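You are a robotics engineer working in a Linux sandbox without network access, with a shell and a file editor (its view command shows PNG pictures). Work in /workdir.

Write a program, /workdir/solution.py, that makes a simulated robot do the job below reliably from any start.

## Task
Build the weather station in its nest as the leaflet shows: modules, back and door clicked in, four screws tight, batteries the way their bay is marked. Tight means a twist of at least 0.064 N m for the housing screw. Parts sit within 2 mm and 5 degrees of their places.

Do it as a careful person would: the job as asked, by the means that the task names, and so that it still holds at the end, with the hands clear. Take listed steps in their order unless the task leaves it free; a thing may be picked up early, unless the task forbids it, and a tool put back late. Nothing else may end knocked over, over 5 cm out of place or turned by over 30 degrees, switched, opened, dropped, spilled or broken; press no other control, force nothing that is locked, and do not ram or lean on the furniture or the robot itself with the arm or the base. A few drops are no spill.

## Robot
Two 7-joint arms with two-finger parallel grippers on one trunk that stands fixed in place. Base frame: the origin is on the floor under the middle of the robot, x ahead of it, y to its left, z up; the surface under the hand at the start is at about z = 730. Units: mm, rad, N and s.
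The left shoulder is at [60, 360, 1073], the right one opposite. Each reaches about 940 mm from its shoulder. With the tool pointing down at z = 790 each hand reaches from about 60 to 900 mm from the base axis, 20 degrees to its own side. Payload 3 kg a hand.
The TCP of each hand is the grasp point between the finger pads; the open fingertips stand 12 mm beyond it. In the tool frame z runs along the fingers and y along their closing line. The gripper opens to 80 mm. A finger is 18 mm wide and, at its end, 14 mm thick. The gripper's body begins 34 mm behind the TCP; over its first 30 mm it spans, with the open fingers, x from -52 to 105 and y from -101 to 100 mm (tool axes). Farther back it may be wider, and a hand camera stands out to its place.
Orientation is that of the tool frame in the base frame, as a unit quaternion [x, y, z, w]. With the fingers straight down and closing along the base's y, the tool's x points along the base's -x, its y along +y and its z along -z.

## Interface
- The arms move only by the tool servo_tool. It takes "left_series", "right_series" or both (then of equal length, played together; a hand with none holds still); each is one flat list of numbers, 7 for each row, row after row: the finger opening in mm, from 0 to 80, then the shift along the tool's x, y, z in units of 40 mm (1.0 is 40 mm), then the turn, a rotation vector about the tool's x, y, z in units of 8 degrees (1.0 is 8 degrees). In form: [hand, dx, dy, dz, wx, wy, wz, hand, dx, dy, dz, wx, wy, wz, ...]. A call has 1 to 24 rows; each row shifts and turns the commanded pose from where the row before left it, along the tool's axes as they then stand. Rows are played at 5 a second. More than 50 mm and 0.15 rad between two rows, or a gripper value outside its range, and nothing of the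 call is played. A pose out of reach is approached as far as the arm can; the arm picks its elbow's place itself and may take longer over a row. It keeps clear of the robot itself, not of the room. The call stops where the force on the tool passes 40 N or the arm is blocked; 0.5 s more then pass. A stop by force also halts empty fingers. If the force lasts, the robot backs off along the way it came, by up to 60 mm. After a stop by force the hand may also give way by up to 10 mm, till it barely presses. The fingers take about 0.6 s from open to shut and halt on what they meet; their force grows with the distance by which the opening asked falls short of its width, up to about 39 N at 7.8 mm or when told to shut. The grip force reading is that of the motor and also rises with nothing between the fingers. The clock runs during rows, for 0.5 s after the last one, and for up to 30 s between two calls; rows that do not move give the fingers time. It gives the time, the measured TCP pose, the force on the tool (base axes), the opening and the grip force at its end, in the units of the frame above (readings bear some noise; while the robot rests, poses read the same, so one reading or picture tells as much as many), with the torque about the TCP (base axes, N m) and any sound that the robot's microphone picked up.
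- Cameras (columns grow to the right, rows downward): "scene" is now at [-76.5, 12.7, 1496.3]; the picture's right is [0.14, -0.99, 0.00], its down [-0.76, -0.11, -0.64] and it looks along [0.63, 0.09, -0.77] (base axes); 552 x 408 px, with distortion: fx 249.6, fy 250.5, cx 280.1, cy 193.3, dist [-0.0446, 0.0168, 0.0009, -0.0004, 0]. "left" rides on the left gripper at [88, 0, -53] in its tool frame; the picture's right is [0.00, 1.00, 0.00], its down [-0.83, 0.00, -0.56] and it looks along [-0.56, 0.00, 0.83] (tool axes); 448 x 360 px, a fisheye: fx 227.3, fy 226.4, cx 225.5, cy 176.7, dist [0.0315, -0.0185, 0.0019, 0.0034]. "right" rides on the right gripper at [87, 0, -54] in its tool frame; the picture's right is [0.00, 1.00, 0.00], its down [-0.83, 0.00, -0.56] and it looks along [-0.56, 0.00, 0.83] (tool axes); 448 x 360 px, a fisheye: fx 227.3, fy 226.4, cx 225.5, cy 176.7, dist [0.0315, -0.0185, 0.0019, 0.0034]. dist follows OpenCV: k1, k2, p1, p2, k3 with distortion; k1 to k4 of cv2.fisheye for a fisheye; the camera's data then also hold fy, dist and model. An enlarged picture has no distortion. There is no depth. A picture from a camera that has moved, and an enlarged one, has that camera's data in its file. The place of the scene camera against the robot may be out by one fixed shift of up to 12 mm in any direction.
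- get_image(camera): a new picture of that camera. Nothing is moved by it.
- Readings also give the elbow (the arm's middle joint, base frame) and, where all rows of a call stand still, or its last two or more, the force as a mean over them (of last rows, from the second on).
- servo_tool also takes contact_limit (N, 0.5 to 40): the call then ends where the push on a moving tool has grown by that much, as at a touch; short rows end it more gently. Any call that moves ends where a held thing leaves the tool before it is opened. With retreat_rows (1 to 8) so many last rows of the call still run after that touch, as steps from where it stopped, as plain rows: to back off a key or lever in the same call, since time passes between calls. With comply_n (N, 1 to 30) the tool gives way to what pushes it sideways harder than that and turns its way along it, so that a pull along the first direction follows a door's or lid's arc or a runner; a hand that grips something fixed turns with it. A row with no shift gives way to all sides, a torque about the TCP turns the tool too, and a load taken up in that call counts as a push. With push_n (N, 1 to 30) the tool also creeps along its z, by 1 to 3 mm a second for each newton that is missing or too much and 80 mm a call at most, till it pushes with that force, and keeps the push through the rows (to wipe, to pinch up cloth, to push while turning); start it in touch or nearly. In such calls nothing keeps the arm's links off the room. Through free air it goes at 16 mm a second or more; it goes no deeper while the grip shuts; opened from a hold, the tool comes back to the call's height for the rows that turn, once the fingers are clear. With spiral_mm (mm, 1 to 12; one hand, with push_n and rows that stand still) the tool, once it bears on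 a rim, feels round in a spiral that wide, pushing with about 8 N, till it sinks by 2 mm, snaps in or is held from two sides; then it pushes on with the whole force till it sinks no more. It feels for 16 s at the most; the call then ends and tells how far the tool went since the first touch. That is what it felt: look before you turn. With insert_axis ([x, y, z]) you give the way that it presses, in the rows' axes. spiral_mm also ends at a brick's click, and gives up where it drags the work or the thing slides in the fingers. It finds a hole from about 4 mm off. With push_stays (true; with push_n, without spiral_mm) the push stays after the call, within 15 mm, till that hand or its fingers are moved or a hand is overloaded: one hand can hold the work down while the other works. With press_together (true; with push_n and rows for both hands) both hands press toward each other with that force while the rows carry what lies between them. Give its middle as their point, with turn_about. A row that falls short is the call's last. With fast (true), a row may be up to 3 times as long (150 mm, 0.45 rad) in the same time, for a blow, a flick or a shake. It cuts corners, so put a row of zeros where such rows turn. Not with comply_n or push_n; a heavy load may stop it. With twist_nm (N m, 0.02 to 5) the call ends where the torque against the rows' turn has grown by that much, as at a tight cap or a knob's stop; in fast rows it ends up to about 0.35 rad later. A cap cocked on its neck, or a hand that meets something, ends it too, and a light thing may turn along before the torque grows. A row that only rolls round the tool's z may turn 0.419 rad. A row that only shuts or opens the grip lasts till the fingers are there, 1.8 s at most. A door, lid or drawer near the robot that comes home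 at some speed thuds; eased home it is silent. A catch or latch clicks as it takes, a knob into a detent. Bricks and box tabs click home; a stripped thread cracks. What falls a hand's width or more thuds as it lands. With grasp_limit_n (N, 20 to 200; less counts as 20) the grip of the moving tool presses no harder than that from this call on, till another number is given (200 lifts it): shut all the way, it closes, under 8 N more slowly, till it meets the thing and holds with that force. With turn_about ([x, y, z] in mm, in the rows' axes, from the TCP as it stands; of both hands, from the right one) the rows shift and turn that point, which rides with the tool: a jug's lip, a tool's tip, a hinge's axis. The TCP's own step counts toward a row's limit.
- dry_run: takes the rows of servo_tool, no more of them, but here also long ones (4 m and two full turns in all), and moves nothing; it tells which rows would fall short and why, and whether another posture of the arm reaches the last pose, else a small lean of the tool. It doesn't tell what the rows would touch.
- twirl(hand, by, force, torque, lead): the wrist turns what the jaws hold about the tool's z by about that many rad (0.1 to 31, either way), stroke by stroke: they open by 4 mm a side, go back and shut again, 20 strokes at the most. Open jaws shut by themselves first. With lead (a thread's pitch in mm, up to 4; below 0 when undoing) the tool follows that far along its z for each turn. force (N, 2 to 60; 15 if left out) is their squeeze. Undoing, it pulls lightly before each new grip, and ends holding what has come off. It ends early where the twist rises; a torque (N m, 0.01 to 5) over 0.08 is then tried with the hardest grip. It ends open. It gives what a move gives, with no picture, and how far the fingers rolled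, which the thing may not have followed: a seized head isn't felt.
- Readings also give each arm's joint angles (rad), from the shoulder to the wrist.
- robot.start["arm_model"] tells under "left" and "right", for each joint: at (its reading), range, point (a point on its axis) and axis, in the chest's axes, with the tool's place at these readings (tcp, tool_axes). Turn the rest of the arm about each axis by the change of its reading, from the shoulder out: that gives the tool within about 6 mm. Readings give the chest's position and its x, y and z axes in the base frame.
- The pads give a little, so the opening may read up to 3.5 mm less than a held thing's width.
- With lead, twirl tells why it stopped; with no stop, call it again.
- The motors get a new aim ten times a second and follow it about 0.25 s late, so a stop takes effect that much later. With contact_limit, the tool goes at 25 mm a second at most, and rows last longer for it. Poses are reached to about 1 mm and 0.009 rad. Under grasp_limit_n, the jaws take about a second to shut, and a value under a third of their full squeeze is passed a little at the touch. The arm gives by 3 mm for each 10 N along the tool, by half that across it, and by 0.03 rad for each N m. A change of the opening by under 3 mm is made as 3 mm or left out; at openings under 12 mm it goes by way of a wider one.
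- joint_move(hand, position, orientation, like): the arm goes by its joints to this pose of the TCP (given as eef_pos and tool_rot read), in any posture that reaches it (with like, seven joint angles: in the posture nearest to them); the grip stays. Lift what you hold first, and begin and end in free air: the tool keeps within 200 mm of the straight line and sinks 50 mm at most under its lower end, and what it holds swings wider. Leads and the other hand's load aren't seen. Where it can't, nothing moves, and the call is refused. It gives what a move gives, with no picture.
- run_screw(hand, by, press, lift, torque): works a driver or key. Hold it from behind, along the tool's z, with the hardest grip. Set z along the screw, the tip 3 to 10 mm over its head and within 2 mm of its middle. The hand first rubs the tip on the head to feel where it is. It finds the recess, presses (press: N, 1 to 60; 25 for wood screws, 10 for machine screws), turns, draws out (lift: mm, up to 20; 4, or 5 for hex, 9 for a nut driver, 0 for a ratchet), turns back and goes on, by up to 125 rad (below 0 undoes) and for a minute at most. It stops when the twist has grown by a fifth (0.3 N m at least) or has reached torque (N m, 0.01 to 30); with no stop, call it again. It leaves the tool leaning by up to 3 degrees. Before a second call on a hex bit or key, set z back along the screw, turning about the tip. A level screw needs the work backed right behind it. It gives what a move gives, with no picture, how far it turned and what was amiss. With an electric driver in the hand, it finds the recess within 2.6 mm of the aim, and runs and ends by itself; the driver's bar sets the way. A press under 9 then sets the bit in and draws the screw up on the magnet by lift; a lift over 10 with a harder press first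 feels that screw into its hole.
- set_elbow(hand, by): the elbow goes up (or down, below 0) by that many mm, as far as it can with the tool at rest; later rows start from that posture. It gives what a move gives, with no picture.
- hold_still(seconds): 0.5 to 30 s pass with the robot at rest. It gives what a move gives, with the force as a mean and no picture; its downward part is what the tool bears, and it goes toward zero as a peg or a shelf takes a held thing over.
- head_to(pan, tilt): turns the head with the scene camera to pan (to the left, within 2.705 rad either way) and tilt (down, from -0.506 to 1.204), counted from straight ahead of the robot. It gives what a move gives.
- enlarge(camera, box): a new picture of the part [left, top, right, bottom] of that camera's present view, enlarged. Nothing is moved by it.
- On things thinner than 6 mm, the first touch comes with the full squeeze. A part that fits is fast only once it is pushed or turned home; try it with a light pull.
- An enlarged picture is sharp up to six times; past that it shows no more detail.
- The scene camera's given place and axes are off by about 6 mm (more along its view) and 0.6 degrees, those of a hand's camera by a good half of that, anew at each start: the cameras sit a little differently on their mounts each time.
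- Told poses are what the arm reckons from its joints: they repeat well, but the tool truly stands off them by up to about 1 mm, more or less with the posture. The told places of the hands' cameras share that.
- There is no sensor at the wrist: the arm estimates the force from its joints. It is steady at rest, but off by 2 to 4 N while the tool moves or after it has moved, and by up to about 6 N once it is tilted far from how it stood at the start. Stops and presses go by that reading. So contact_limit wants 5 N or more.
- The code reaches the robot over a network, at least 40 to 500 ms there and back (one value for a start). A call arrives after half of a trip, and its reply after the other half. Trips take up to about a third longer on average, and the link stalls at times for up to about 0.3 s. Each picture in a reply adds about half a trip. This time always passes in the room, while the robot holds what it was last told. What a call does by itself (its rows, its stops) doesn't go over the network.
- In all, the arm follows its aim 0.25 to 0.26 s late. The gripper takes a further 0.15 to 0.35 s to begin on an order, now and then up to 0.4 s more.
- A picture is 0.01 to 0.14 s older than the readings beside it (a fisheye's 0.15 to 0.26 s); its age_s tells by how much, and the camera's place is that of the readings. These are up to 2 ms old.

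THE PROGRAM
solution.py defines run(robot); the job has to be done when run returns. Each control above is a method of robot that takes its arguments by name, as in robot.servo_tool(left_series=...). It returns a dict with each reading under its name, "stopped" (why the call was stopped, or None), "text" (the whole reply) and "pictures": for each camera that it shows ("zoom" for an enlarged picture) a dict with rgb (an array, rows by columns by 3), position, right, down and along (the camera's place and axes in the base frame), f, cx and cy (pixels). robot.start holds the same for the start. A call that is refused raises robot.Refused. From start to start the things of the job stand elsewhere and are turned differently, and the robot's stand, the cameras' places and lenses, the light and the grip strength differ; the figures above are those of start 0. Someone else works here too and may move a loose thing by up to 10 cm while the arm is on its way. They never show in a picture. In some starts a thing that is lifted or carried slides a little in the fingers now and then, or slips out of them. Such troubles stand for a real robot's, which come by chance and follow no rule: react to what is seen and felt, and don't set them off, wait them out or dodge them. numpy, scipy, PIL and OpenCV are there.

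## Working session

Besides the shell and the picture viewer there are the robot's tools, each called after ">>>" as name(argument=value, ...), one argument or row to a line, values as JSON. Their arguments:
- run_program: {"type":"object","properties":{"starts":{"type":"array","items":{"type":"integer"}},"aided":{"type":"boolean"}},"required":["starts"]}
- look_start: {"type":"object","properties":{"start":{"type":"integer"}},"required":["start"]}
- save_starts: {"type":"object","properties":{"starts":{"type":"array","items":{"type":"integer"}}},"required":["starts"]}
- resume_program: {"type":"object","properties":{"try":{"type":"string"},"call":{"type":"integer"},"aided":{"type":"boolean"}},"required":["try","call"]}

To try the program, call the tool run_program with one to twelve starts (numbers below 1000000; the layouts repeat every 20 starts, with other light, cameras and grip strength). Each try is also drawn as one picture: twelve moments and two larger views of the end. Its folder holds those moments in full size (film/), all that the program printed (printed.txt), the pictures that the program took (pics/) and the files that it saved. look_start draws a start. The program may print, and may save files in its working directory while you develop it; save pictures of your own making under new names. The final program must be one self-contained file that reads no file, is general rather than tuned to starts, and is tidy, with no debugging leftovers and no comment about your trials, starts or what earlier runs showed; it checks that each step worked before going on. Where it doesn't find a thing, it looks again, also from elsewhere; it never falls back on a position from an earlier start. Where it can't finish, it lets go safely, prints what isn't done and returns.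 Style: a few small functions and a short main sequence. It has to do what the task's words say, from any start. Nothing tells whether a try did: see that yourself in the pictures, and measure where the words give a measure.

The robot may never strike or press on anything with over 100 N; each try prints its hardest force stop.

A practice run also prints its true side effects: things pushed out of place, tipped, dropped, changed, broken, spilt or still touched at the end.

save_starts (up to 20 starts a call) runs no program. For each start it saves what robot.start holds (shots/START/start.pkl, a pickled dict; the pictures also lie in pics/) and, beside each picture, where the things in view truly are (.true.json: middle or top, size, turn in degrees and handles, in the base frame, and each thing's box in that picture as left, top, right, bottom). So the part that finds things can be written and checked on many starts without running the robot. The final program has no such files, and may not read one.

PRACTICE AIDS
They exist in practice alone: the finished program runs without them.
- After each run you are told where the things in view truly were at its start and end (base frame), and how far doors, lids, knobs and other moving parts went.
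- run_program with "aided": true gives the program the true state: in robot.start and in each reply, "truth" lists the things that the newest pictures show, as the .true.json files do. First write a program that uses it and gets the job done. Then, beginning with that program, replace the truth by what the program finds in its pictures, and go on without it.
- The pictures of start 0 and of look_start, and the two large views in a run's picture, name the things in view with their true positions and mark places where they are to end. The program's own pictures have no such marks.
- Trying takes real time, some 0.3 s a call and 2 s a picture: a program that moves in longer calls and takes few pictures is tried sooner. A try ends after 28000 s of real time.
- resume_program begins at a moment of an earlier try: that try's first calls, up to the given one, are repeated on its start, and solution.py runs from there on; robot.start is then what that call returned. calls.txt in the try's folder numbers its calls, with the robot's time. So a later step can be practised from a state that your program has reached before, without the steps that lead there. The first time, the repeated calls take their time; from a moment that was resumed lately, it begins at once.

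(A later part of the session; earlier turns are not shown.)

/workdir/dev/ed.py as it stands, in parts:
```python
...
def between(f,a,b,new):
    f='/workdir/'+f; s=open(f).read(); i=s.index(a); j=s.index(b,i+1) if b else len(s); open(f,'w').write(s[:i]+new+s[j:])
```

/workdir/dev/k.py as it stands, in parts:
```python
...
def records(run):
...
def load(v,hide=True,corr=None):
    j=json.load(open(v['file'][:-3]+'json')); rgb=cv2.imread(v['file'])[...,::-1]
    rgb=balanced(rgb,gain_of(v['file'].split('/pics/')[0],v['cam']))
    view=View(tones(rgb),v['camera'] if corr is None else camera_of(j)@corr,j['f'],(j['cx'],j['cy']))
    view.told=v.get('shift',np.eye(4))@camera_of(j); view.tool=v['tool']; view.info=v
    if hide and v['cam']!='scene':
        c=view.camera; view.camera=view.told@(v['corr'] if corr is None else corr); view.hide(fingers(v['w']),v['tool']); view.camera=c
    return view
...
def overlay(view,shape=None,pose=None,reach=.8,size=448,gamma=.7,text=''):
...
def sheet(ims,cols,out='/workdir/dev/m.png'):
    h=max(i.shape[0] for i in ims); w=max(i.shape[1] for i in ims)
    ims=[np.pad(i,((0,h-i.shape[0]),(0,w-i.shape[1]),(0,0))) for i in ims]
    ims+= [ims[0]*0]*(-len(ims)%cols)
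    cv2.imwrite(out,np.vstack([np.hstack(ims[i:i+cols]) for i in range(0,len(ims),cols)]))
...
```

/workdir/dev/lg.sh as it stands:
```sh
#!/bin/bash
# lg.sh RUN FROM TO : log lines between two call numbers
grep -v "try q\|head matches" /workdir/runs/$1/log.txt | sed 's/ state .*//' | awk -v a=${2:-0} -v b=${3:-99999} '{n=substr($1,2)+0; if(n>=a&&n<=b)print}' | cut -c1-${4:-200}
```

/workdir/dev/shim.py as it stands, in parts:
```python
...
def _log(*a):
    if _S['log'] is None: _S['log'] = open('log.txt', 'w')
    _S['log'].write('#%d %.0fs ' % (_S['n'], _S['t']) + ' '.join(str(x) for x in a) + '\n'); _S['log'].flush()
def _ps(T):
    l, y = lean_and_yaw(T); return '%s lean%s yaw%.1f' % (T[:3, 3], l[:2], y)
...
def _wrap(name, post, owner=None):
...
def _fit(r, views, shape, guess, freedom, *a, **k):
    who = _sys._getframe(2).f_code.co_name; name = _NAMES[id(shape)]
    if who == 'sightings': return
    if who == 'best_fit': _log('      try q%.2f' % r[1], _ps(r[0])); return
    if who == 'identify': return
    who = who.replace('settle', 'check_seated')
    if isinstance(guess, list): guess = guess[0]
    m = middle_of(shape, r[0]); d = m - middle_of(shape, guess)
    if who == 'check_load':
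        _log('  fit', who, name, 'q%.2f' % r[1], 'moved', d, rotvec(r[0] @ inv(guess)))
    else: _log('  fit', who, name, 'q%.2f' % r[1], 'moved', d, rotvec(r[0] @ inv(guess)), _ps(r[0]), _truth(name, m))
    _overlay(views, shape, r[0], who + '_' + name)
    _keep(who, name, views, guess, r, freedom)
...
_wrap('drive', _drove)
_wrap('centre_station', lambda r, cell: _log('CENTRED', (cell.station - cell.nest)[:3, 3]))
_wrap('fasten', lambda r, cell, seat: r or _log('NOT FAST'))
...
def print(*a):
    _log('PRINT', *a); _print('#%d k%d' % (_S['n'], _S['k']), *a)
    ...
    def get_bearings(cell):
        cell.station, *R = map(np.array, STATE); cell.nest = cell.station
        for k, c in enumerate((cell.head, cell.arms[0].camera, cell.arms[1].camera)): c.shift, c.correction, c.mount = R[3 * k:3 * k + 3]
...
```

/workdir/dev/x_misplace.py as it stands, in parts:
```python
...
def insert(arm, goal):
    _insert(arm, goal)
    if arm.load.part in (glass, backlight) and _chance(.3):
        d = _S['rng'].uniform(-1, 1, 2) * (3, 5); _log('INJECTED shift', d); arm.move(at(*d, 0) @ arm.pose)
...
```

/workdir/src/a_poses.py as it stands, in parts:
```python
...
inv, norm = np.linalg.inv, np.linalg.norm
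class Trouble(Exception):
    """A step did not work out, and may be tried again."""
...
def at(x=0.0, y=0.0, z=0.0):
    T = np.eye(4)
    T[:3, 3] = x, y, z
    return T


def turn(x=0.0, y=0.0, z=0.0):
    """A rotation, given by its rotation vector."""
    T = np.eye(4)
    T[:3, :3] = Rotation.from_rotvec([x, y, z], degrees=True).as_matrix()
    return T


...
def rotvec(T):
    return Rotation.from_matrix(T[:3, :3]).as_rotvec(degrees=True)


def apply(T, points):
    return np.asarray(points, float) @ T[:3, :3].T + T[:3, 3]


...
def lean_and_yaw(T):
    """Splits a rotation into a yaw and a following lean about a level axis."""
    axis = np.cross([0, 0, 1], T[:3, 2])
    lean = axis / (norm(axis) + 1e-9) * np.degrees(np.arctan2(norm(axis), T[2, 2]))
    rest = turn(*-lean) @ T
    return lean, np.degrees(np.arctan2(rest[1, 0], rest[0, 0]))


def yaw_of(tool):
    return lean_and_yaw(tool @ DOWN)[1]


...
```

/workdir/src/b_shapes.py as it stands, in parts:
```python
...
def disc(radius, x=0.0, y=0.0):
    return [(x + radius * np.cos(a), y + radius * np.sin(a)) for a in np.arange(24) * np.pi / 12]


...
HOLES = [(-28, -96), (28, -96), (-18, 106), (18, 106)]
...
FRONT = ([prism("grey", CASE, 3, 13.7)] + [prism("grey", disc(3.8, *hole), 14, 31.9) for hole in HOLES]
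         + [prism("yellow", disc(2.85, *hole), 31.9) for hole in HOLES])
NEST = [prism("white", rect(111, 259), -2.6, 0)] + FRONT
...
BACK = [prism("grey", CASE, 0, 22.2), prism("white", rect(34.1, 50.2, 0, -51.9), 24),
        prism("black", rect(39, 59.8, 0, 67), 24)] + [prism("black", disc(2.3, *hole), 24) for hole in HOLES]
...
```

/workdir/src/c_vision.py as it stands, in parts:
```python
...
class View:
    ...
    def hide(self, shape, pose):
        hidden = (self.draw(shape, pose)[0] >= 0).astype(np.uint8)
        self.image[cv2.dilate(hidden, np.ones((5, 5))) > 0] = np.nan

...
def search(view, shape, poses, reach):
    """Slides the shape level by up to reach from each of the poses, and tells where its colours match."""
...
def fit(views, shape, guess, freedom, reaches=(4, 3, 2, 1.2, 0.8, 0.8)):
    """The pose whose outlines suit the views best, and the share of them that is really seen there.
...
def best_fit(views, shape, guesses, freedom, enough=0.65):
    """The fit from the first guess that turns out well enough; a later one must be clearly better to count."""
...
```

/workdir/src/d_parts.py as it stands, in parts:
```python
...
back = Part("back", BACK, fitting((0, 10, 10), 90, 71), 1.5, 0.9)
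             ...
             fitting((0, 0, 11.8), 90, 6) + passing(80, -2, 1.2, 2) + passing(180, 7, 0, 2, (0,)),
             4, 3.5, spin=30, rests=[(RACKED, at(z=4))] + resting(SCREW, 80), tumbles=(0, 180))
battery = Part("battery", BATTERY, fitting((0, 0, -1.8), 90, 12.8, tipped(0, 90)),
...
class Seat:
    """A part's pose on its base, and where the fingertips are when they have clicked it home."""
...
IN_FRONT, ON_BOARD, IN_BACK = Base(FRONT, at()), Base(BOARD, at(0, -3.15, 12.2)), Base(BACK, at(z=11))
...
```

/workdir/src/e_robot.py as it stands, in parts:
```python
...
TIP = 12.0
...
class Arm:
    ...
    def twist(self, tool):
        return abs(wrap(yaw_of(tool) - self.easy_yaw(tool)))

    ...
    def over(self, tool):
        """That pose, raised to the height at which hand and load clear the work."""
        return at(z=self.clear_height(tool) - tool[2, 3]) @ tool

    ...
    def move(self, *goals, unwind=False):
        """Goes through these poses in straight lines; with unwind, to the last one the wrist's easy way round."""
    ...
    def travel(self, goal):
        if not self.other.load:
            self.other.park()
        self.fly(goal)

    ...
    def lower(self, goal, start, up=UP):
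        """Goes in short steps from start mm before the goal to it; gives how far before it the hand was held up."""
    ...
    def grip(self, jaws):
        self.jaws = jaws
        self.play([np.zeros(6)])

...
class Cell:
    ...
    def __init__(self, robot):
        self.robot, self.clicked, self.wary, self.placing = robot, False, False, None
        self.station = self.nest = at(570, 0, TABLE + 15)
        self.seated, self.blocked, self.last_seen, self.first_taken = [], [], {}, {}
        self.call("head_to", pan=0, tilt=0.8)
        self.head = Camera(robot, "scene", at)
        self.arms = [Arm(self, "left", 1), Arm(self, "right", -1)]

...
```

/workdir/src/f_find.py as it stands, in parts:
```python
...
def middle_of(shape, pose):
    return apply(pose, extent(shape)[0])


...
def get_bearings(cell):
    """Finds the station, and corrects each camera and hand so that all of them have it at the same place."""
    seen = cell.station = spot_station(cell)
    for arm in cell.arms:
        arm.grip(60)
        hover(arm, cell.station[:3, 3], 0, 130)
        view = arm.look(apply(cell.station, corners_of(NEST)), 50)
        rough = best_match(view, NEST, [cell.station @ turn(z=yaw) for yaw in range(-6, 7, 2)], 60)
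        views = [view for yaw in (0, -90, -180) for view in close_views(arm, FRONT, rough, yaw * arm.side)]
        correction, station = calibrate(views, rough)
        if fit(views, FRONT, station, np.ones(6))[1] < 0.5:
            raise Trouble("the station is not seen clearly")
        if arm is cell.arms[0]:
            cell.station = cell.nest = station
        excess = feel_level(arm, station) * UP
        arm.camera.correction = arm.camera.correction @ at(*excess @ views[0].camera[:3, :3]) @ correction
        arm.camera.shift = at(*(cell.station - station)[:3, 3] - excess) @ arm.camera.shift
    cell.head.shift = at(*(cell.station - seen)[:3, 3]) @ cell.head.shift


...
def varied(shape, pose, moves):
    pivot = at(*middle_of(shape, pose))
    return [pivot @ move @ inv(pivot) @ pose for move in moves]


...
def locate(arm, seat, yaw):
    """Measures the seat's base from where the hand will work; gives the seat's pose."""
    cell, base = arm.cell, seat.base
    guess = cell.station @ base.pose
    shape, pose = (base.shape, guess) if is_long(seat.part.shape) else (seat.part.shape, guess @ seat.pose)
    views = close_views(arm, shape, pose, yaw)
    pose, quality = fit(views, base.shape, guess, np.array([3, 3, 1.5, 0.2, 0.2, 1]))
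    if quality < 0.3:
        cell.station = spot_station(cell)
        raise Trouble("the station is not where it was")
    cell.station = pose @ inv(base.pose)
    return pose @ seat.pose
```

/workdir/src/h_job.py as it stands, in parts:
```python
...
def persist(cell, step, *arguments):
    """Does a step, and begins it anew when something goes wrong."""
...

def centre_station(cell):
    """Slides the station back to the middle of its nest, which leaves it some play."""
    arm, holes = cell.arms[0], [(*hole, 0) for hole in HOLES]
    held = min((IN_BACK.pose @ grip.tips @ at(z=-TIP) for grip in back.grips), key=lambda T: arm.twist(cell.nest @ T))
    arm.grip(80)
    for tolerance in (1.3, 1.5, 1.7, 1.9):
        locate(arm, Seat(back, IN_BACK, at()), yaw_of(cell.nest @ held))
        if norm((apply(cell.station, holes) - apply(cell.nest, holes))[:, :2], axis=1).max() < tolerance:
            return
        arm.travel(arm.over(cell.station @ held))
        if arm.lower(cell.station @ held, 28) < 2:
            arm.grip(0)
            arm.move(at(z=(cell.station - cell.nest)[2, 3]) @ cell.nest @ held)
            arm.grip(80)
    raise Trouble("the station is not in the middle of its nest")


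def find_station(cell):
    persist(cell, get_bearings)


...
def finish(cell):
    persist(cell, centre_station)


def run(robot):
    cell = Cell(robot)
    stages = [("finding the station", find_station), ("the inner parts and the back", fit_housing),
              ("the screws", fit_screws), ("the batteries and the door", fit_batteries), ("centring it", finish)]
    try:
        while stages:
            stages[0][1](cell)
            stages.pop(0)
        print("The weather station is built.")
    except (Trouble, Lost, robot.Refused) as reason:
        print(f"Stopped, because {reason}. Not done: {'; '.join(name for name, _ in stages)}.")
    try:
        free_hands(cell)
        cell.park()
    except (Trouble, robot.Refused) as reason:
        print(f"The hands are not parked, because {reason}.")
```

View /workdir/runs/070_start600/film.png

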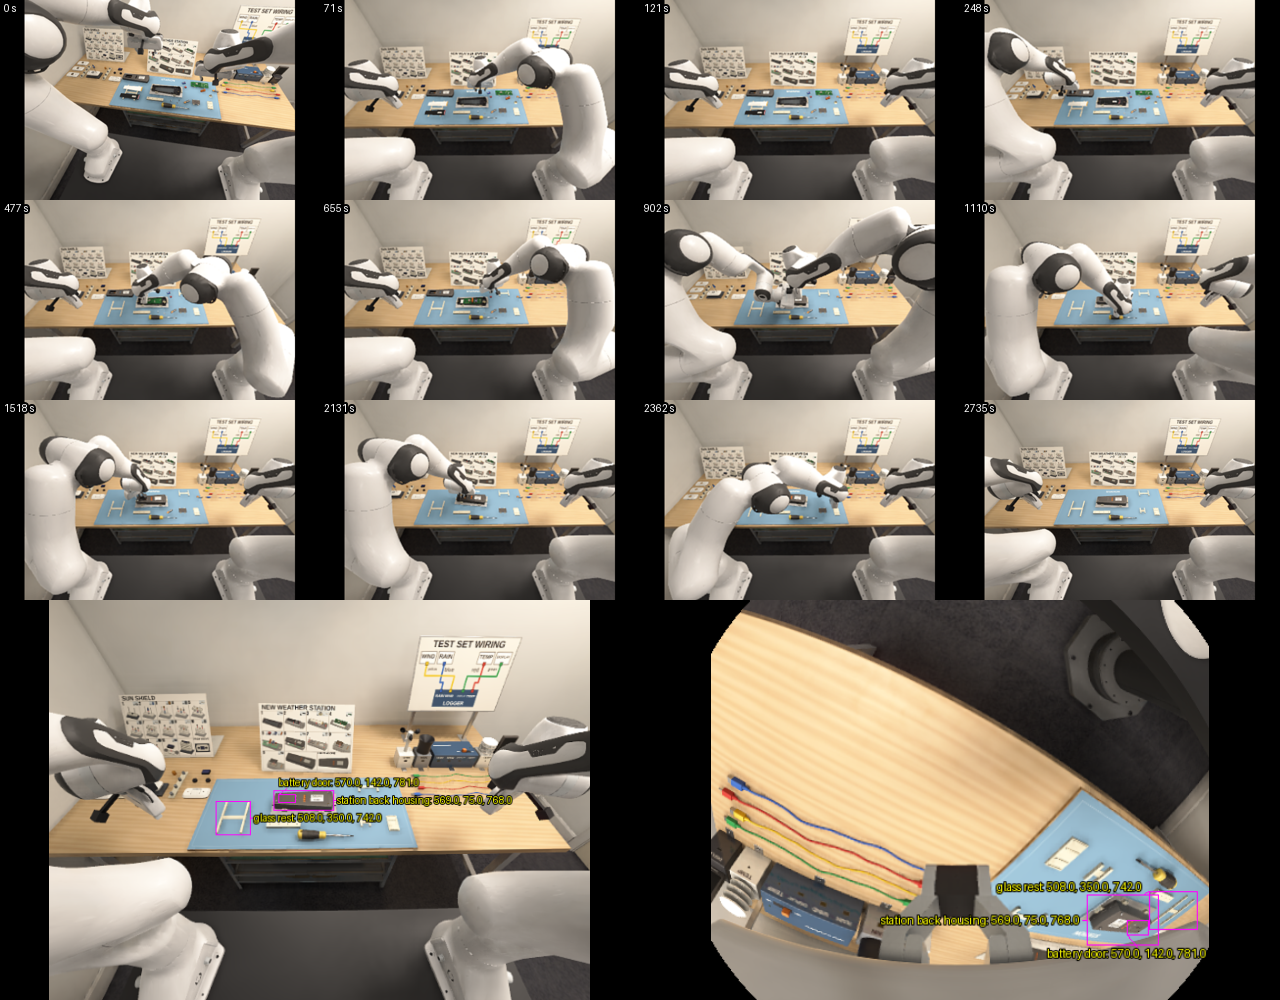

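```bash
cd /workdir && python3 - <<'E'
import json,glob,collections
c=collections.Counter()
for f in glob.glob('/workdir/shots/*/pics/*.true.json'):
    d=json.load(open(f))
    for t in d['things']: c[t['name']]+=1
print(c)
E
dev/lg.sh 070_start618 1300 1520 190 | grep -v "hand matches" | head -90
```

```text
Counter({'housing screw': 171, 'black and copper battery': 144, 'display glass': 72, 'backlight panel': 72, 'speaker': 72, 'main board': 72, 'key block': 72, 'radio module': 72, 'pressure module': 72, 'station back housing': 72, 'battery door': 72, 'battery cradle': 45, 'cover rest': 42, 'screw rack': 36, 'glass rest': 27, 'cross screwdriver': 21, 'circuit board rest': 9, 'station front housing': 6, 'light blue kit board': 3})
#1305 2417s   lower left left -0.0 err [ 0.   0.4 -0. ] [0.2 0.1 0.3] [668.7 -72.8 755.2] lean[0.2 0.1] yaw-110 F [0.1, 0.1, 1.1]
#1306 2419s   gripped left battery fit w 12.9 slip [-0.3  0.   0.2] [-0.  -0.6  0. ]
#1308 2420s   fit check_load BATTERY q0.90 moved [-0.2 -0.3 -0.1] [ 0.   0.5 -0.2]
#1308 2420s     slip [-0.5 -0.3  0. ] [ 0.  -0.1 -0.2] w 12.9 TRUE d=[-0.9 -0.7  0.3] yaw-110.0 tilt175
#1310 2424s   fit check_load BATTERY q0.61 moved [ 0.2 -0.1 -0.1] [-0.  -5.5  0.1]
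#1310 2424s     slip [-0.3 -0.1  0.1] [-0.  -6.1  0.1] w 12.9 TRUE d=[-0.2 -0.1 -0. ] yaw-74.0 tilt173
#1317 2434s   lower left left 0.3 err [ 0.1 -0.1  0.3] [-0.6  0.3  0.1] [659.2 190.6 794.7] lean[12.7  0.5] yaw-89 F [-0.2, -0.3, 1.2]
#1318 2436s INJECTED hang 3.093907313752082
#1328 2452s   lower left left 10.6 err [-0.3 -0.6 10.7] [-0.2  0.  -0.3] [660.7 190.1 800.2] lean[-0.   0.1] yaw0 F [0.7, -1.8, 4.3]
#1338 2469s   lower left left 0.2 err [ 0.2 -0.1  0.2] [-0.1 -0.2 -0.2] [659.  209.6 793.8] lean[-0.1 -0.2] yaw-90 F [-0.4, 0.1, 0.9]
#1340 2472s PRINT Trying again: the battery was not gripped.
#1342 2478s MOUNT 12 battery
#1350 2490s   lower left left 1.0 err [0.  0.1 1. ] [-0.1 -0.2  0.2] [661.  190.8 790.5] lean[ 0.1 -0.1] yaw1 F [-0.3, -0.1, 2.5]
#1351 2492s     servo_tool left 8 [661.2, 190.8, 790.1] F [-1.6, 0.4, 7.5] T [0.18, -0.02, 0.39] 
#1352 2494s     servo_tool left 14 [660.6, 190.8, 782.2] F [-0.3, 1.8, 4.4] T [0.13, -0.17, 0.34] 
#1353 2497s     servo_tool left 20 [661.5, 190.4, 781.6] F [-6.7, 2.9, 20.4] T [0.07, -0.25, 0.31] 
#1354 2499s     servo_tool left 25 [661.5, 190.4, 781.5] F [-6.2, 1.8, 25.2] T [0.06, -0.26, 0.31] 
#1355 2501s     servo_tool left 30 [661.5, 190.3, 781.4] F [-5.7, 0.5, 30.3] T [0.03, -0.29, 0.33] 
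#1356 2503s     servo_tool left 30 [661.4, 190.5, 781.4] F [-0.1, -1.7, 30.4] T [0.02, -0.31, 0.35] 
#1358 2507s NOT FAST
#1358 2507s PRINT Trying again: the battery is not fast in its seat.
#1361 2514s MOUNT 12 battery
#1367 2524s   identify left BATTERY s1.00 q0.34 [656.1 191.8 777.9] lean[95.8  6.7] yaw4.8 TRUE d=[-16.9  -3.6   2.9] yaw-88.0 tilt86
#1371 2531s   identify left BATTERY s0.20 q0.33 [692.8 192.5 752. ] lean[91.5  3.5] yaw2.5 TRUE d=[ 19.9  -2.9 -23. ] yaw-88.0 tilt86
#1371 2531s   identify left BATTERY s0.17 q0.31 [689.4 193.9 756. ] lean[90.   1.6] yaw1.1 TRUE d=[ 16.5  -1.5 -19. ] yaw-88.0 tilt86
#1375 2539s   identify left BATTERY s0.17 q0.69 [672.6 195.5 775.9] lean[92.7  6. ] yaw-13.5 TRUE d=[-0.4  0.1  0.9] yaw-88.0 tilt86
#1375 2539s   identify left BATTERY s0.18 q0.65 [672.6 195.5 775.9] lean[92.6  5.9] yaw7.0 TRUE d=[-0.4  0.1  0.8] yaw-88.0 tilt86
#1377 2546s  TAKE battery shift left pitch 0 placer None twist 55 stretch 556 open 60 cost 16.9 crowd 0.91
#1382 2556s   fit take BATTERY q0.67 moved [ 0.5 -0.  -0.5] [-1.4 -0.5 -1.5] [673.1 195.4 775.4] lean[91.5  3.4] yaw-14.6 TRUE d=[0.1 0.1 0.4] yaw-88.0 tilt86
#1391 2568s   lower left left 15.9 err [ 0.8 -0.1 16.2] [ 0.2 -0.4  0.3] [677.5 194.7 796.3] lean[ 0.2 -0.4] yaw-7 F [-2.0, 0.0, 5.0]
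#1391 2568s PRINT Trying again: the fingers have no room at the battery.
#1392 2570s MOUNT 12 battery
#1398 2578s   identify left BATTERY s0.19 q0.29 [690.7 187.9 752.1] lean[104.9   4.2] yaw-0.1 TRUE d=[ 17.7  -7.4 -23. ] yaw-88.0 tilt86
#1402 2585s   identify left BATTERY s0.00 q0.71 [672.9 195.7 775.9] lean[92.2  5.3] yaw-14.7 TRUE d=[-0.1  0.3  0.9] yaw-88.0 tilt86
#1402 2585s   identify left BATTERY s0.19 q0.70 [672.9 195.7 775.9] lean[92.2  5.3] yaw1.1 TRUE d=[-0.1  0.3  0.9] yaw-88.0 tilt86
#1404 2592s  TAKE battery fit left pitch 0 placer None twist 26 stretch 552 open 24 cost 16.8 crowd 0.94
#1409 2600s   fit take BATTERY q0.54 moved [-0.2 -0.2 -0.1] [ 0.1 -0.4  1. ] [672.6 195.5 775.8] lean[92.1  7. ] yaw-13.2 TRUE d=[-0.3  0.2  0.8] yaw-88.0 tilt86
#1421 2617s   lower left left 6.3 err [ 0.2 -0.1  6.5] [0.1 0.1 0.2] [672.3 195.5 792.6] lean[0.1 0.1] yaw-85 F [0.4, -0.1, 1.4]
#1421 2617s PRINT Trying again: the fingers have no room at the battery.
#1423 2623s MOUNT 12 battery
#1429 2633s   identify left BATTERY s0.00 q0.72 [673.1 195.7 775.8] lean[92.2  4.9] yaw-15.2 TRUE d=[-0.9  0.3  0.8] yaw-88.0 tilt86
#1429 2633s   identify left BATTERY s0.19 q0.71 [673.1 195.6 775.8] lean[92.1  4.9] yaw3.2 TRUE d=[-0.9  0.3  0.7] yaw-88.0 tilt86
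#1431 2639s  TAKE battery shift right pitch -20 placer None twist 8 stretch 698 open 24 cost 18.4 crowd 0.94
#1437 2650s   fit take BATTERY q0.80 moved [ 0.4 -0.6 -0.5] [-1.6 -0.2 -1.3] [673.5 195.  775.3] lean[90.7  2.8] yaw-16.4 TRUE d=[-0.5 -0.3  0.3] yaw-88.0 tilt86
#1447 2665s   lower right left 11.7 err [-0.1 -0.4 11.9] [ 0.2 -0.1  0.1] [674.2 177.3 794.9] lean[20.2  0.8] yaw93 F [0.8, 0.4, 1.9]
#1447 2665s PRINT Trying again: the fingers have no room at the battery.
#1450 2673s MOUNT 12 battery
#1456 2683s   identify left BATTERY s0.20 q0.45 [696.6 186.9 749.7] lean[94.8  9.3] yaw7.4 TRUE d=[ 22.6  -8.4 -25.3] yaw-88.0 tilt85
#1460 2690s   identify left BATTERY s0.00 q0.63 [673.6 195.  775. ] lean[90.5  3.2] yaw-16.0 TRUE d=[-0.4 -0.3  0. ] yaw-88.0 tilt85
#1460 2690s   identify left BATTERY s0.18 q0.63 [673.6 195.  775. ] lean[90.5  3.2] yaw0.5 TRUE d=[-0.4 -0.4 -0. ] yaw-88.0 tilt85
#1472 2710s   lower left left 4.3 err [ 0.2 -0.3  4.5] [-0.2 -0.   0.1] [673.8 194.4 791.5] lean[-0.2 -0. ] yaw-60 F [-0.3, -1.0, 9.6]
#1473 2715s     servo_tool left 6 [671.5, 194.6, 791.6] F [5.3, -0.2, 6.1] T [0.09, -0.11, 0.17] 
#1475 2718s   DRAGGED [673.6 194.7 775. ] [-5.5 -0.   0. ]
#1481 2727s   identify left BATTERY s0.20 q0.29 [690.2 197.9 751.8] lean[85.9  1.4] yaw4.3 TRUE d=[ 17.2   2.6 -20.2] yaw-88.0 tilt86
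#1485 2734s   identify left BATTERY s0.00 q0.52 [671.3 197.7 777.6] lean[92.2  5.4] yaw-14.7 TRUE d=[-1.7  2.3  5.6] yaw-88.0 tilt86
#1485 2734s   identify left BATTERY s0.18 q0.49 [679.5 197.8 766.1] lean[90.6  4.9] yaw6.1 TRUE d=[ 6.5  2.5 -5.9] yaw-88.0 tilt86
#1487 2742s  TAKE battery fit left pitch 0 placer None twist 26 stretch 550 open 24 cost 16.8 crowd 0.94
#1492 2751s   fit take BATTERY q0.39 moved [-0.2 -1.3 -3.4] [0.5 0.1 2.4] [671.1 196.4 774.3] lean[92.4  9.2] yaw-12.4 TRUE d=[-1.8  1.   2.3] yaw-88.0 tilt86
#1504 2768s   lower left left 7.4 err [ 0.6 -0.3  7.7] [ 0.1 -0.4  0.4] [671.2 196.1 792.3] lean[ 0.1 -0.4] yaw-84 F [1.2, 0.7, 3.3]
#1504 2768s PRINT Trying again: the fingers have no room at the battery.
#1506 2773s MOUNT 12 battery
#1512 2783s   identify left BATTERY s0.19 q0.33 [691.8 184.8 735.1] lean[91.1  2.9] yaw5.0 TRUE d=[ 18.8 -10.6 -36.9] yaw-88.0 tilt86
#1516 2790s   identify left BATTERY s0.16 q0.30 [646.6 184.7 794.1] lean[  8.4 107.4] yaw83.5 TRUE d=[-26.  -10.3  21.9] yaw-88.0 tilt86
#1520 2797s   identify left BATTERY s0.00 q0.70 [671.8 195.9 773.2] lean[90.2  5.2] yaw-15.9 TRUE d=[-1.2  0.5  1.2] yaw-88.0 tilt86
#1520 2797s   identify left BATTERY s0.16 q0.48 [679.3 197.9 766. ] lean[90.7  5.3] yaw6.1 TRUE d=[ 6.4  2.6 -6. ] yaw-88.0 tilt86
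```

```bash
cd /workdir && python3 - <<'E'
import glob,re,collections,numpy as np
q=collections.defaultdict(list)
for f in sorted(glob.glob('runs/0[5-7]*/log.txt')):
    if int(f[5:8])<57: continue
    for l in open(f):
        m=re.search(r'fit locate (\w+) q([\d.]+) moved \[(.*?)\].*?(?:TRUE d=\[(.*?)\])?( yaw\S+ tilt\S+)?$',l.strip())
        if m:
            d=np.array(m[4].split(),float) if m[4] else np.zeros(3)
            q[m[1]].append((float(m[2]),np.hypot(*d[:2]),f[5:17],l.split()[0]))
for k,v in q.items():
    a=np.array([x[0] for x in v]); print(k,len(a),np.percentile(a,[0,0.5,1,2,5,25,50,90]).round(2))
    print('  low:',[(x[0],round(x[1],1),x[2],x[3]) for x in sorted(v) if x[0]<0.47 and '070_start600' not in x[2]][:25])
    print('  far:',[(x[0],round(x[1],1),x[2],x[3]) for x in v if x[1]>2.2 and x[0]>=0.3][:25])
E
```

```text
FRONT 371 [0.66 0.66 0.67 0.69 0.72 0.78 0.8  0.84]
  low: []
  far: []
BOARD 212 [0.59 0.63 0.64 0.65 0.67 0.71 0.75 0.89]
  low: []
  far: []
BACK 886 [0.09 0.11 0.16 0.21 0.6  0.7  0.79 0.92]
  low: [(0.3, np.float64(15.3), '060_start348', '#1674'), (0.31, np.float64(15.1), '060_start348', '#1652'), (0.31, np.float64(15.2), '060_start348', '#1663'), (0.46, np.float64(1.3), '060_start401', '#852')]
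  far: [(0.31, np.float64(15.1), '060_start348', '#1652'), (0.31, np.float64(15.2), '060_start348', '#1663'), (0.3, np.float64(15.3), '060_start348', '#1674'), (0.47, np.float64(2.5), '060_start405', '#1597'), (0.67, np.float64(2.4), '068_start513', '#490'), (0.7, np.float64(3.3), '070_start618', '#1976')]
```

```bash
cd /workdir && cat dev/k.py | head -60; cat dev/ed.py; cat build.py; cat dev/x_misplace.py
```

```text
from scipy.optimize import least_squares
import sys,glob,pickle,json,os
for _f in sorted(glob.glob('/workdir/src/[a-h]_*.py')): exec(compile(open(_f).read(),_f,'exec'))
np.set_printoptions(precision=2,suppress=True,linewidth=190)
def records(run):
    R=[]
    with open(f'/workdir/runs/{run}/keep.pkl','rb') as f:
        while True:
            try: R.append(pickle.load(f))
            except Exception: break
    calls=[int(l.split()[0]) for l in open(f'/workdir/runs/{run}/calls.txt') if 'enlarge' in l]
    pics=sorted(glob.glob(f'/workdir/runs/{run}/pics/*_zoom.png'),key=lambda p:int(os.path.basename(p).split('_')[0]))
    m=dict(zip(calls,pics))
    for r in R:
        r['run']=run
        for v in r['views']: v['file']=m.get(v['n'])
    return R
import functools
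@functools.lru_cache(None)
def gain_of(run,cam):
    rgb=cv2.imread(sorted(glob.glob(f'{run}/pics/*_{cam}.png'),key=lambda p:int(os.path.basename(p).split('_')[0]))[-1])[...,::-1]
    return balance(rgb)
def load(v,hide=True,corr=None):
    j=json.load(open(v['file'][:-3]+'json')); rgb=cv2.imread(v['file'])[...,::-1]
    rgb=balanced(rgb,gain_of(v['file'].split('/pics/')[0],v['cam']))
    view=View(tones(rgb),v['camera'] if corr is None else camera_of(j)@corr,j['f'],(j['cx'],j['cy']))
    view.told=v.get('shift',np.eye(4))@camera_of(j); view.tool=v['tool']; view.info=v
    if hide and v['cam']!='scene':
        c=view.camera; view.camera=view.told@(v['corr'] if corr is None else corr); view.hide(fingers(v['w']),v['tool']); view.camera=c
    return view
def rgb_of(view):
    L,a,b=np.moveaxis(np.nan_to_num(view.image,nan=-1),-1,0); rg=L+b/3
    return np.clip((np.exp(np.dstack([rg-b,rg-a/2,rg+a/2]))-.1)*255,0,255).astype(np.uint8)
def overlay(view,shape=None,pose=None,reach=.8,size=448,gamma=.7,text=''):
    im=(255*(rgb_of(view)/255.)**gamma).astype(np.uint8); k=size/im.shape[0]; im=cv2.resize(im,None,fx=k,fy=k,interpolation=cv2.INTER_CUBIC)
    if shape is not None:
        pts=outline_points(view,shape,pose,4*view.grain_at(apply(pose,corners_of(shape))))[0]
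        for u in view.project(apply(pose,pts)): cv2.circle(im,tuple(np.int32(((u+.5)*k-.5)*16)),10,(0,0,255),-1,cv2.LINE_AA,4)
        if reach:
            for u in find_edges(view,shape,pose,reach).found: cv2.circle(im,tuple(np.int32(((u+.5)*k-.5)*16)),8,(0,255,0),-1,cv2.LINE_AA,4)
    cv2.putText(im,text,(3,14),0,.45,(0,0,0),3); cv2.putText(im,text,(3,14),0,.45,(255,255,255),1)
    return im
def sheet(ims,cols,out='/workdir/dev/m.png'):
    h=max(i.shape[0] for i in ims); w=max(i.shape[1] for i in ims)
    ims=[np.pad(i,((0,h-i.shape[0]),(0,w-i.shape[1]),(0,0))) for i in ims]
    ims+= [ims[0]*0]*(-len(ims)%cols)
    cv2.imwrite(out,np.vstack([np.hstack(ims[i:i+cols]) for i in range(0,len(ims),cols)]))
def mk(e,D=np.eye(4),hide=True):
    p=e['pic']; v=View(tones(p['rgb']),camera_of(p)@D,p['f'],(p['cx'],p['cy']))
    if hide: v.hide(fingers(e['w']),e['pose'])
    return v
def sub(f,a,b,n=1):
    f='/workdir/'+f; s=open(f).read(); assert s.count(a)>=1,(f,a); open(f,'w').write(s.replace(a,b) if n==0 else s.replace(a,b,n))
def between(f,a,b,new):
    f='/workdir/'+f; s=open(f).read(); i=s.index(a); j=s.index(b,i+1) if b else len(s); open(f,'w').write(s[:i]+new+s[j:])
"""build.py [dev [key=value ...]]"""
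import glob, sys
text = "\n\n".join(open(f).read().rstrip("\n") + "\n" for f in sorted(glob.glob("/workdir/src/*.py")))
if len(sys.argv) > 1:
    o = dict(SKIP=0, STOP=99, KEEP=0, CAP=3600, DROP=0, STATE=None, FROM=None, EXTRA=None)
    o.update(a.split("=", 1) for a in sys.argv[2:])
    if o["FROM"]:
        line = [l for l in open(f"/workdir/runs/{o['FROM']}/log.txt") if f" MOUNT {o['SKIP']} " in l][0]
        o["STATE"] = line.split(" state ")[1].strip(); print("resume at call", line.split()[0])
    text += "\n" + "".join(f"{k} = {o[k]}\n" for k in ("SKIP", "STOP", "KEEP", "STATE", "CAP", "DROP")) + open("/workdir/dev/shim.py").read()
    if o["EXTRA"]: text += open(o["EXTRA"]).read()
open("/workdir/solution.py", "w").write(text)
compile(text, "solution.py", "exec"); print(len(text.splitlines()), "lines")

_slant, _insert, _fasten = slant_in, insert, fasten
def _chance(p):
    return _S['rng'].random() < p
def slant_in(arm, goal):
    _slant(arm, goal)
    if _chance(.35) and not _S.get('hung%d' % _S['k']):
        _S['hung%d' % _S['k']] = True; d = _S['rng'].uniform(3, 5); _log('INJECTED hang', d); arm.move(at(*-goal[:3, 2] * d) @ arm.pose)
def insert(arm, goal):
    _insert(arm, goal)
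    if arm.load.part in (glass, backlight) and _chance(.3):
        d = _S['rng'].uniform(-1, 1, 2) * (3, 5); _log('INJECTED shift', d); arm.move(at(*d, 0) @ arm.pose)
_wrap('lift_out', lambda r, *a: _log('  LIFTED OUT'))
```

```bash
cd /workdir && cat > dev/t_loc.py <<'E'
import sys,time; sys.path.insert(0,'dev')
from k import *
for run in ('070_start600','060_start348'):
    R=[r for r in records(run) if r['who']=='locate' and r['result'][1]<0.45]
    for r in R[:7]+R[-2:]:
        views=[load(v) for v in r['views']]
        g=r['guess']; t=time.time()
        T=[x for x in r['truth'] if 'back housing' in x['name']]
        moves=[at(*aside)@turn(z=yaw) for aside in [(0,0)]+disc(7)[::4] for yaw in (0,-4,4)]
        pose,q=best_fit(views,BACK,varied(BACK,g,moves),np.array([3,3,1.5,.2,.2,1]),enough=0.5)
        print(run,r['n'],'guess off',middle_of(BACK,g)[:2]-T[0]['centre'][:2],'%.1f'%(lean_and_yaw(g)[1]-T[0]['yaw']-90),'q0 %.2f q %.2f'%(r['result'][1],q),'err',middle_of(BACK,pose)-T[0]['centre'],'%.1f'%(lean_and_yaw(pose)[1]-T[0]['yaw']-90),'%.1fs'%(time.time()-t))
E
python3 dev/t_loc.py
```

```text
070_start600 829 guess off [-5.51 -4.44] -1.8 q0 0.19 q 0.78 err [0.38 0.54 0.33] 0.1 0.2s
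070_start600 1184 guess off [-12.37  -2.84] 7.1 q0 0.18 q 0.31 err [-21.2   -0.64  -3.62] 4.0 1.6s
070_start600 1646 guess off [20.46  6.84] -5.1 q0 0.09 q 0.19 err [14.8  -0.07 -0.11] -2.0 3.1s
070_start600 1657 guess off [7.55 6.84] -1.1 q0 0.12 q 0.82 err [0.27 0.52 0.14] 0.2 2.0s
070_start600 1668 guess off [7.55 6.84] -1.1 q0 0.21 q 0.81 err [0.2  0.43 0.03] 0.3 2.0s
070_start600 1679 guess off [7.55 6.84] -1.1 q0 0.18 q 0.78 err [0.28 0.46 0.05] 0.3 2.0s
070_start600 1690 guess off [7.55 6.84] -1.1 q0 0.15 q 0.81 err [0.34 0.45 0.12] 0.3 1.9s
070_start600 1825 guess off [7.55 6.84] -1.1 q0 0.10 q 0.80 err [0.24 0.53 0.1 ] 0.2 2.0s
070_start600 1836 guess off [7.55 6.84] -1.1 q0 0.16 q 0.79 err [ 0.21  0.64 -0.14] 0.2 1.9s
060_start348 1652 guess off [-11.38   1.6 ] -2.0 q0 0.31 q 0.77 err [-0.07 -0.25 -0.31] -0.7 0.2s
060_start348 1663 guess off [-15.12   0.3 ] -3.2 q0 0.31 q 0.71 err [ 0.16 -0.26 -0.61] -0.5 0.3s
060_start348 1674 guess off [-15.22   0.22] -3.3 q0 0.30 q 0.73 err [ 0.36 -0.36 -0.62] -0.6 0.3s
060_start348 1663 guess off [-15.12   0.3 ] -3.2 q0 0.31 q 0.71 err [ 0.16 -0.26 -0.61] -0.5 0.3s
060_start348 1674 guess off [-15.22   0.22] -3.3 q0 0.30 q 0.73 err [ 0.36 -0.36 -0.62] -0.6 0.3s
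```

```bash
cd /workdir && cat > dev/t_nest.py <<'E'
import sys,time; sys.path.insert(0,'dev')
from k import *
run=sys.argv[1]
R=[r for r in records(run) if r['who']=='locate']
PLATE=NEST[:1]
ims=[]
st0=None
for r in R:
    views=[load(v) for v in r['views']]
    base={'FRONT':IN_FRONT,'BOARD':ON_BOARD,'BACK':IN_BACK}[r['name']]
    g=r['guess']
    moves=[at(*aside)@turn(z=yaw) for aside in [(0,0)]+disc(7)[::4] for yaw in (0,-4,4)]
    pose,q=best_fit(views,base.shape,varied(base.shape,g,moves),np.array([3,3,1.5,.2,.2,1]),enough=0.5)
    st=pose@inv(base.pose)
    if st0 is None: st0=st
    for v in views: v.hide(FRONT[:1],st); v.hide(BACK,st@at(z=11)) if r['name']=='BACK' else None
    p,qq=fit(views,PLATE,st,np.array([4,4,.3,.1,.1,2]))
    d=inv(st)@p; e=inv(st0)@st
    print(r['n'],r['name'],len(views),'q%.2f'%q,'station',e[:2,3],'%.1f'%rotvec(e)[2],' plate rel station q%.2f'%qq,d[:2,3],'%.1f'%rotvec(d)[2])
    if r['n'] in map(int,sys.argv[2:]): ims+=[overlay(load(v),PLATE,p,size=330) for v in r['views']]
if ims: sheet(ims,4)
E
python3 dev/t_nest.py 070_start600 1657 1623 2>&1 | head -34
```

```text
111 FRONT 4 q0.77 station [0. 0.] 0.0  plate rel station q0.75 [-0.03 -0.38] -0.0
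209 FRONT 4 q0.78 station [0.65 0.04] 0.1  plate rel station q0.71 [-0.7  -0.04] -0.0
277 FRONT 2 q0.79 station [0.31 0.09] 0.0  plate rel station q0.78 [ 0.29 -0.32] -0.0
353 FRONT 4 q0.83 station [ 0.1  -0.41] -0.1  plate rel station q0.76 [-0.19  0.84] 0.1
419 BOARD 2 q0.88 station [0.63 0.95] 0.1  plate rel station q0.85 [-0.64 -0.25] -0.2
477 BOARD 2 q0.75 station [0.72 1.15] -0.1  plate rel station q0.91 [-0.71 -0.02] 0.0
545 BOARD 2 q0.72 station [0.16 0.39] -0.0  plate rel station q0.92 [-0.13 -0.13] -0.1
617 FRONT 4 q0.78 station [0.7  0.98] 0.0  plate rel station q0.66 [-0.49 -0.8 ] -0.0
700 BACK 2 q0.61 station [0.44 0.56] 0.2  plate rel station q0.67 [-0.4   0.42] -0.1
829 BACK 2 q0.78 station [6.3  5.53] 2.1  plate rel station q0.89 [-0.01  0.37] -0.4
841 BACK 2 q0.85 station [6.42 5.03] 2.1  plate rel station q1.00 [0.2  0.62] -0.4
930 BACK 2 q0.85 station [6.8  4.83] 1.5  plate rel station q0.60 [0.31 0.86] 0.3
1018 BACK 2 q0.74 station [6.61 5.15] 1.2  plate rel station q0.73 [ 0.17 -0.11] 0.7
1162 BACK 2 q0.83 station [7.11 4.51] 0.7  plate rel station q0.91 [0.36 0.7 ] 0.9
1173 BACK 2 q0.88 station [8.52 4.22] 0.1  plate rel station q0.89 [0.04 0.84] 0.8
1184 BACK 2 q0.31 station [-0.28  6.38] -3.0  plate rel station q0.40 [-8.3  4.3] -3.6
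1276 BACK 2 q0.56 station [20.65  4.51] -6.8  plate rel station q0.63 [0.28 3.5 ] 0.3
1287 BACK 2 q0.69 station [20.38  8.08] -6.4  plate rel station q0.96 [ 0.69 -0.21] -0.1
1357 BACK 2 q0.88 station [20.75  7.37] -6.3  plate rel station q0.98 [ 0.5  -0.16] -0.2
1420 BACK 2 q0.89 station [20.85  7.19] -6.2  plate rel station q0.98 [0.56 0.55] -0.3
1499 BACK 2 q0.92 station [22.22  7.71] -6.6  plate rel station q0.99 [-0.34 -0.56] -0.1
1568 BACK 2 q0.90 station [21.04  7.22] -6.2  plate rel station q0.72 [ 0.35 -0.12] -0.4
1623 BACK 4 q0.82 station [21.33  6.77] -6.1  plate rel station q0.85 [0.2  0.58] -0.5
1646 BACK 4 q0.19 station [15.61 -0.13] -3.0  plate rel station q0.21 [-2.06  0.53] 1.3
1657 BACK 4 q0.82 station [1.17 0.53] -0.8  plate rel station q0.78 [0.56 0.04] -0.1
1668 BACK 4 q0.81 station [1.1  0.37] -0.7  plate rel station q0.76 [0.52 0.53] -0.2
1679 BACK 4 q0.78 station [1.15 0.4 ] -0.7  plate rel station q0.79 [0.77 0.61] -0.1
1690 BACK 4 q0.81 station [1.23 0.38] -0.8  plate rel station q0.78 [0.59 0.55] -0.1
1701 BACK 4 q0.80 station [1.16 0.49] -0.6  plate rel station q0.84 [0.48 0.14] -0.1
1713 BACK 4 q0.80 station [1.18 0.28] -0.7  plate rel station q0.79 [0.69 0.59] -0.1
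1724 BACK 4 q0.81 station [1.21 0.61] -0.7  plate rel station q0.83 [0.66 0.  ] -0.1
1735 BACK 4 q0.80 station [1.07 0.27] -0.8  plate rel station q0.75 [0.69 0.72] -0.1
1746 BACK 4 q0.83 station [1.02 0.24] -0.8  plate rel station q0.80 [0.7  0.53] -0.1
1758 BACK 4 q0.79 station [1.06 0.35] -0.7  plate rel station q0.78 [0.71 0.43] -0.1
```

View /workdir/dev/m.png

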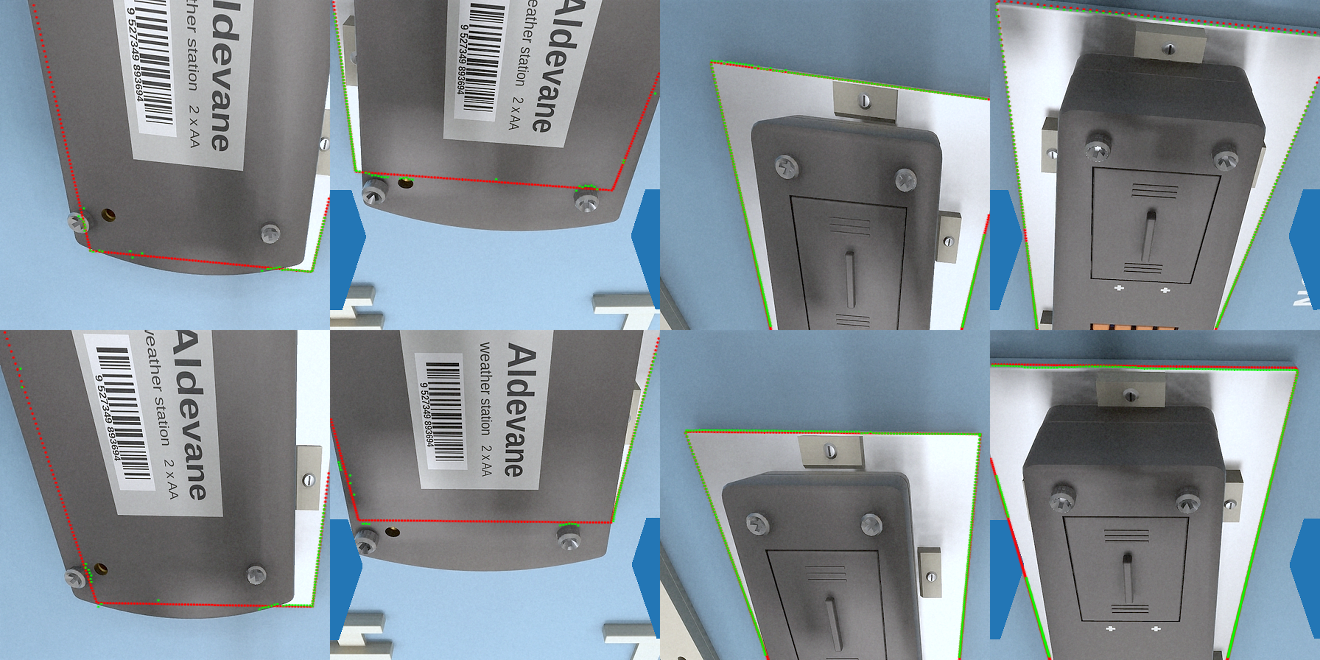

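```bash
cd /workdir && cp -r src src_bak8 && python3 - <<'E'
import sys; sys.path.insert(0,'dev'); from ed import *
sub('src/d_parts.py','4, 3.5, spin=30','4, 2.4, spin=30')
sub('src/f_find.py','''    pose, quality = fit(views, base.shape, guess, np.array([3, 3, 1.5, 0.2, 0.2, 1]))
    if quality < 0.3:
''','''    moves = [at(*aside) @ turn(z=angle) for aside in [(0, 0)] + disc(7)[::4] for angle in (0, -4, 4)]
    pose, quality = best_fit(views, base.shape, varied(base.shape, guess, moves), np.array([3, 3, 1.5, 0.2, 0.2, 1]), 0.5)
    if quality < 0.4:
''')
sub('src/f_find.py','''    pose, quality = best_fit(views, base.shape, varied(base.shape, guess, moves), np.array([3, 3, 1.5, 0.2, 0.2, 1]), 0.5)
''','''    freedom = np.array([3, 3, 1.5, 0.2, 0.2, 1])
    pose, quality = best_fit(views, base.shape, varied(base.shape, guess, moves), freedom, enough=0.5)
''')
between('src/h_job.py','def centre_station','def find_station','''def straighten(cell):
    """Slides the station with its nest back to where it stood at first, if the work has shifted it."""
    arm, holes = cell.arms[0], [(*hole, 0) for hole in HOLES]
    held = min((IN_BACK.pose @ grip.tips @ at(z=-TIP) for grip in back.grips), key=lambda T: arm.twist(cell.home @ T))
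    arm.grip(80)
    for tolerance in (1.3, 1.5, 1.7, 1.9):
        locate(arm, Seat(back, IN_BACK, at()), yaw_of(cell.home @ held))
        if norm((apply(cell.station, holes) - apply(cell.home, holes))[:, :2], axis=1).max() < tolerance:
            return
        arm.travel(arm.over(cell.station @ held))
        if arm.lower(cell.station @ held, 28) < 2:
            arm.grip(0)
            cell.station = at(z=(cell.station - cell.home)[2, 3]) @ cell.home
            arm.move(cell.station @ held)
            arm.grip(80)
    raise Trouble("the station is not back in its place")


''')
sub('src/h_job.py','persist(cell, centre_station)','persist(cell, straighten)')
sub('src/h_job.py','("centring it", finish)','("setting it straight", finish)')
sub('src/e_robot.py','self.station = self.nest =','self.station = self.home =')
sub('src/f_find.py','cell.station = cell.nest =','cell.station = cell.home =')
sub('dev/shim.py',"_wrap('centre_station', lambda r, cell: _log('CENTRED', (cell.station - cell.nest)[:3, 3]))","_wrap('straighten', lambda r, cell: _log('CENTRED', (cell.station - cell.home)[:3, 3]))")
sub('dev/shim.py','cell.nest = cell.station','cell.home = cell.station')
sub('dev/shim.py',"if who == 'best_fit': _log('      try q%.2f' % r[1], _ps(r[0])); return","if who == 'best_fit': _log('      try q%.2f' % r[1], _ps(r[0])); return")
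E
grep -n "\.nest\b" src/*.py dev/shim.py dev/x_*.py; awk 'length>120{print FILENAME": "FNR}' src/*.py; grep -n "home" src/*.py | cut -c1-150; python3 build.py dev CAP=5000
```

```text
src/h_job.py: 181
src/d_parts.py:89:    """A part's pose on its base, and where the fingertips are when they have clicked it home."""
src/e_robot.py:89:        """Whether the shoulder's joints have drifted far from the posture that they first had at home."""
src/e_robot.py:208:        home = self.in_the_open(hand_at((380, (330 if self.load else 520) * self.side, 950), -30 * self.side))
src/e_robot.py:209:        if not self.is_at(home):
src/e_robot.py:210:            self.fly(home)
src/e_robot.py:291:        self.station = self.home = at(570, 0, TABLE + 15)
src/f_find.py:50:            cell.station = cell.home = station
src/g_handle.py:299:    """Grips a battery by its minus end, which hangs on the bay's rim; from there it can't be pressed home."""
src/g_handle.py:309:def click_home(arm, seat, goal):
src/g_handle.py:310:    """Presses a part home with the shut fingers; tells whether it clicked."""
src/h_job.py:48:    return cell.clicked or click_home(cell.placing.arm, seat, goal)
src/h_job.py:132:    held = min((IN_BACK.pose @ grip.tips @ at(z=-TIP) for grip in back.grips), key=lambda T: arm.twist(cell.home @ T))
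src/h_job.py:135:        locate(arm, Seat(back, IN_BACK, at()), yaw_of(cell.home @ held))
src/h_job.py:136:        if norm((apply(cell.station, holes) - apply(cell.home, holes))[:, :2], axis=1).max() < tolerance:
src/h_job.py:141:            cell.station = at(z=(cell.station - cell.home)[2, 3]) @ cell.home
1854 lines
```

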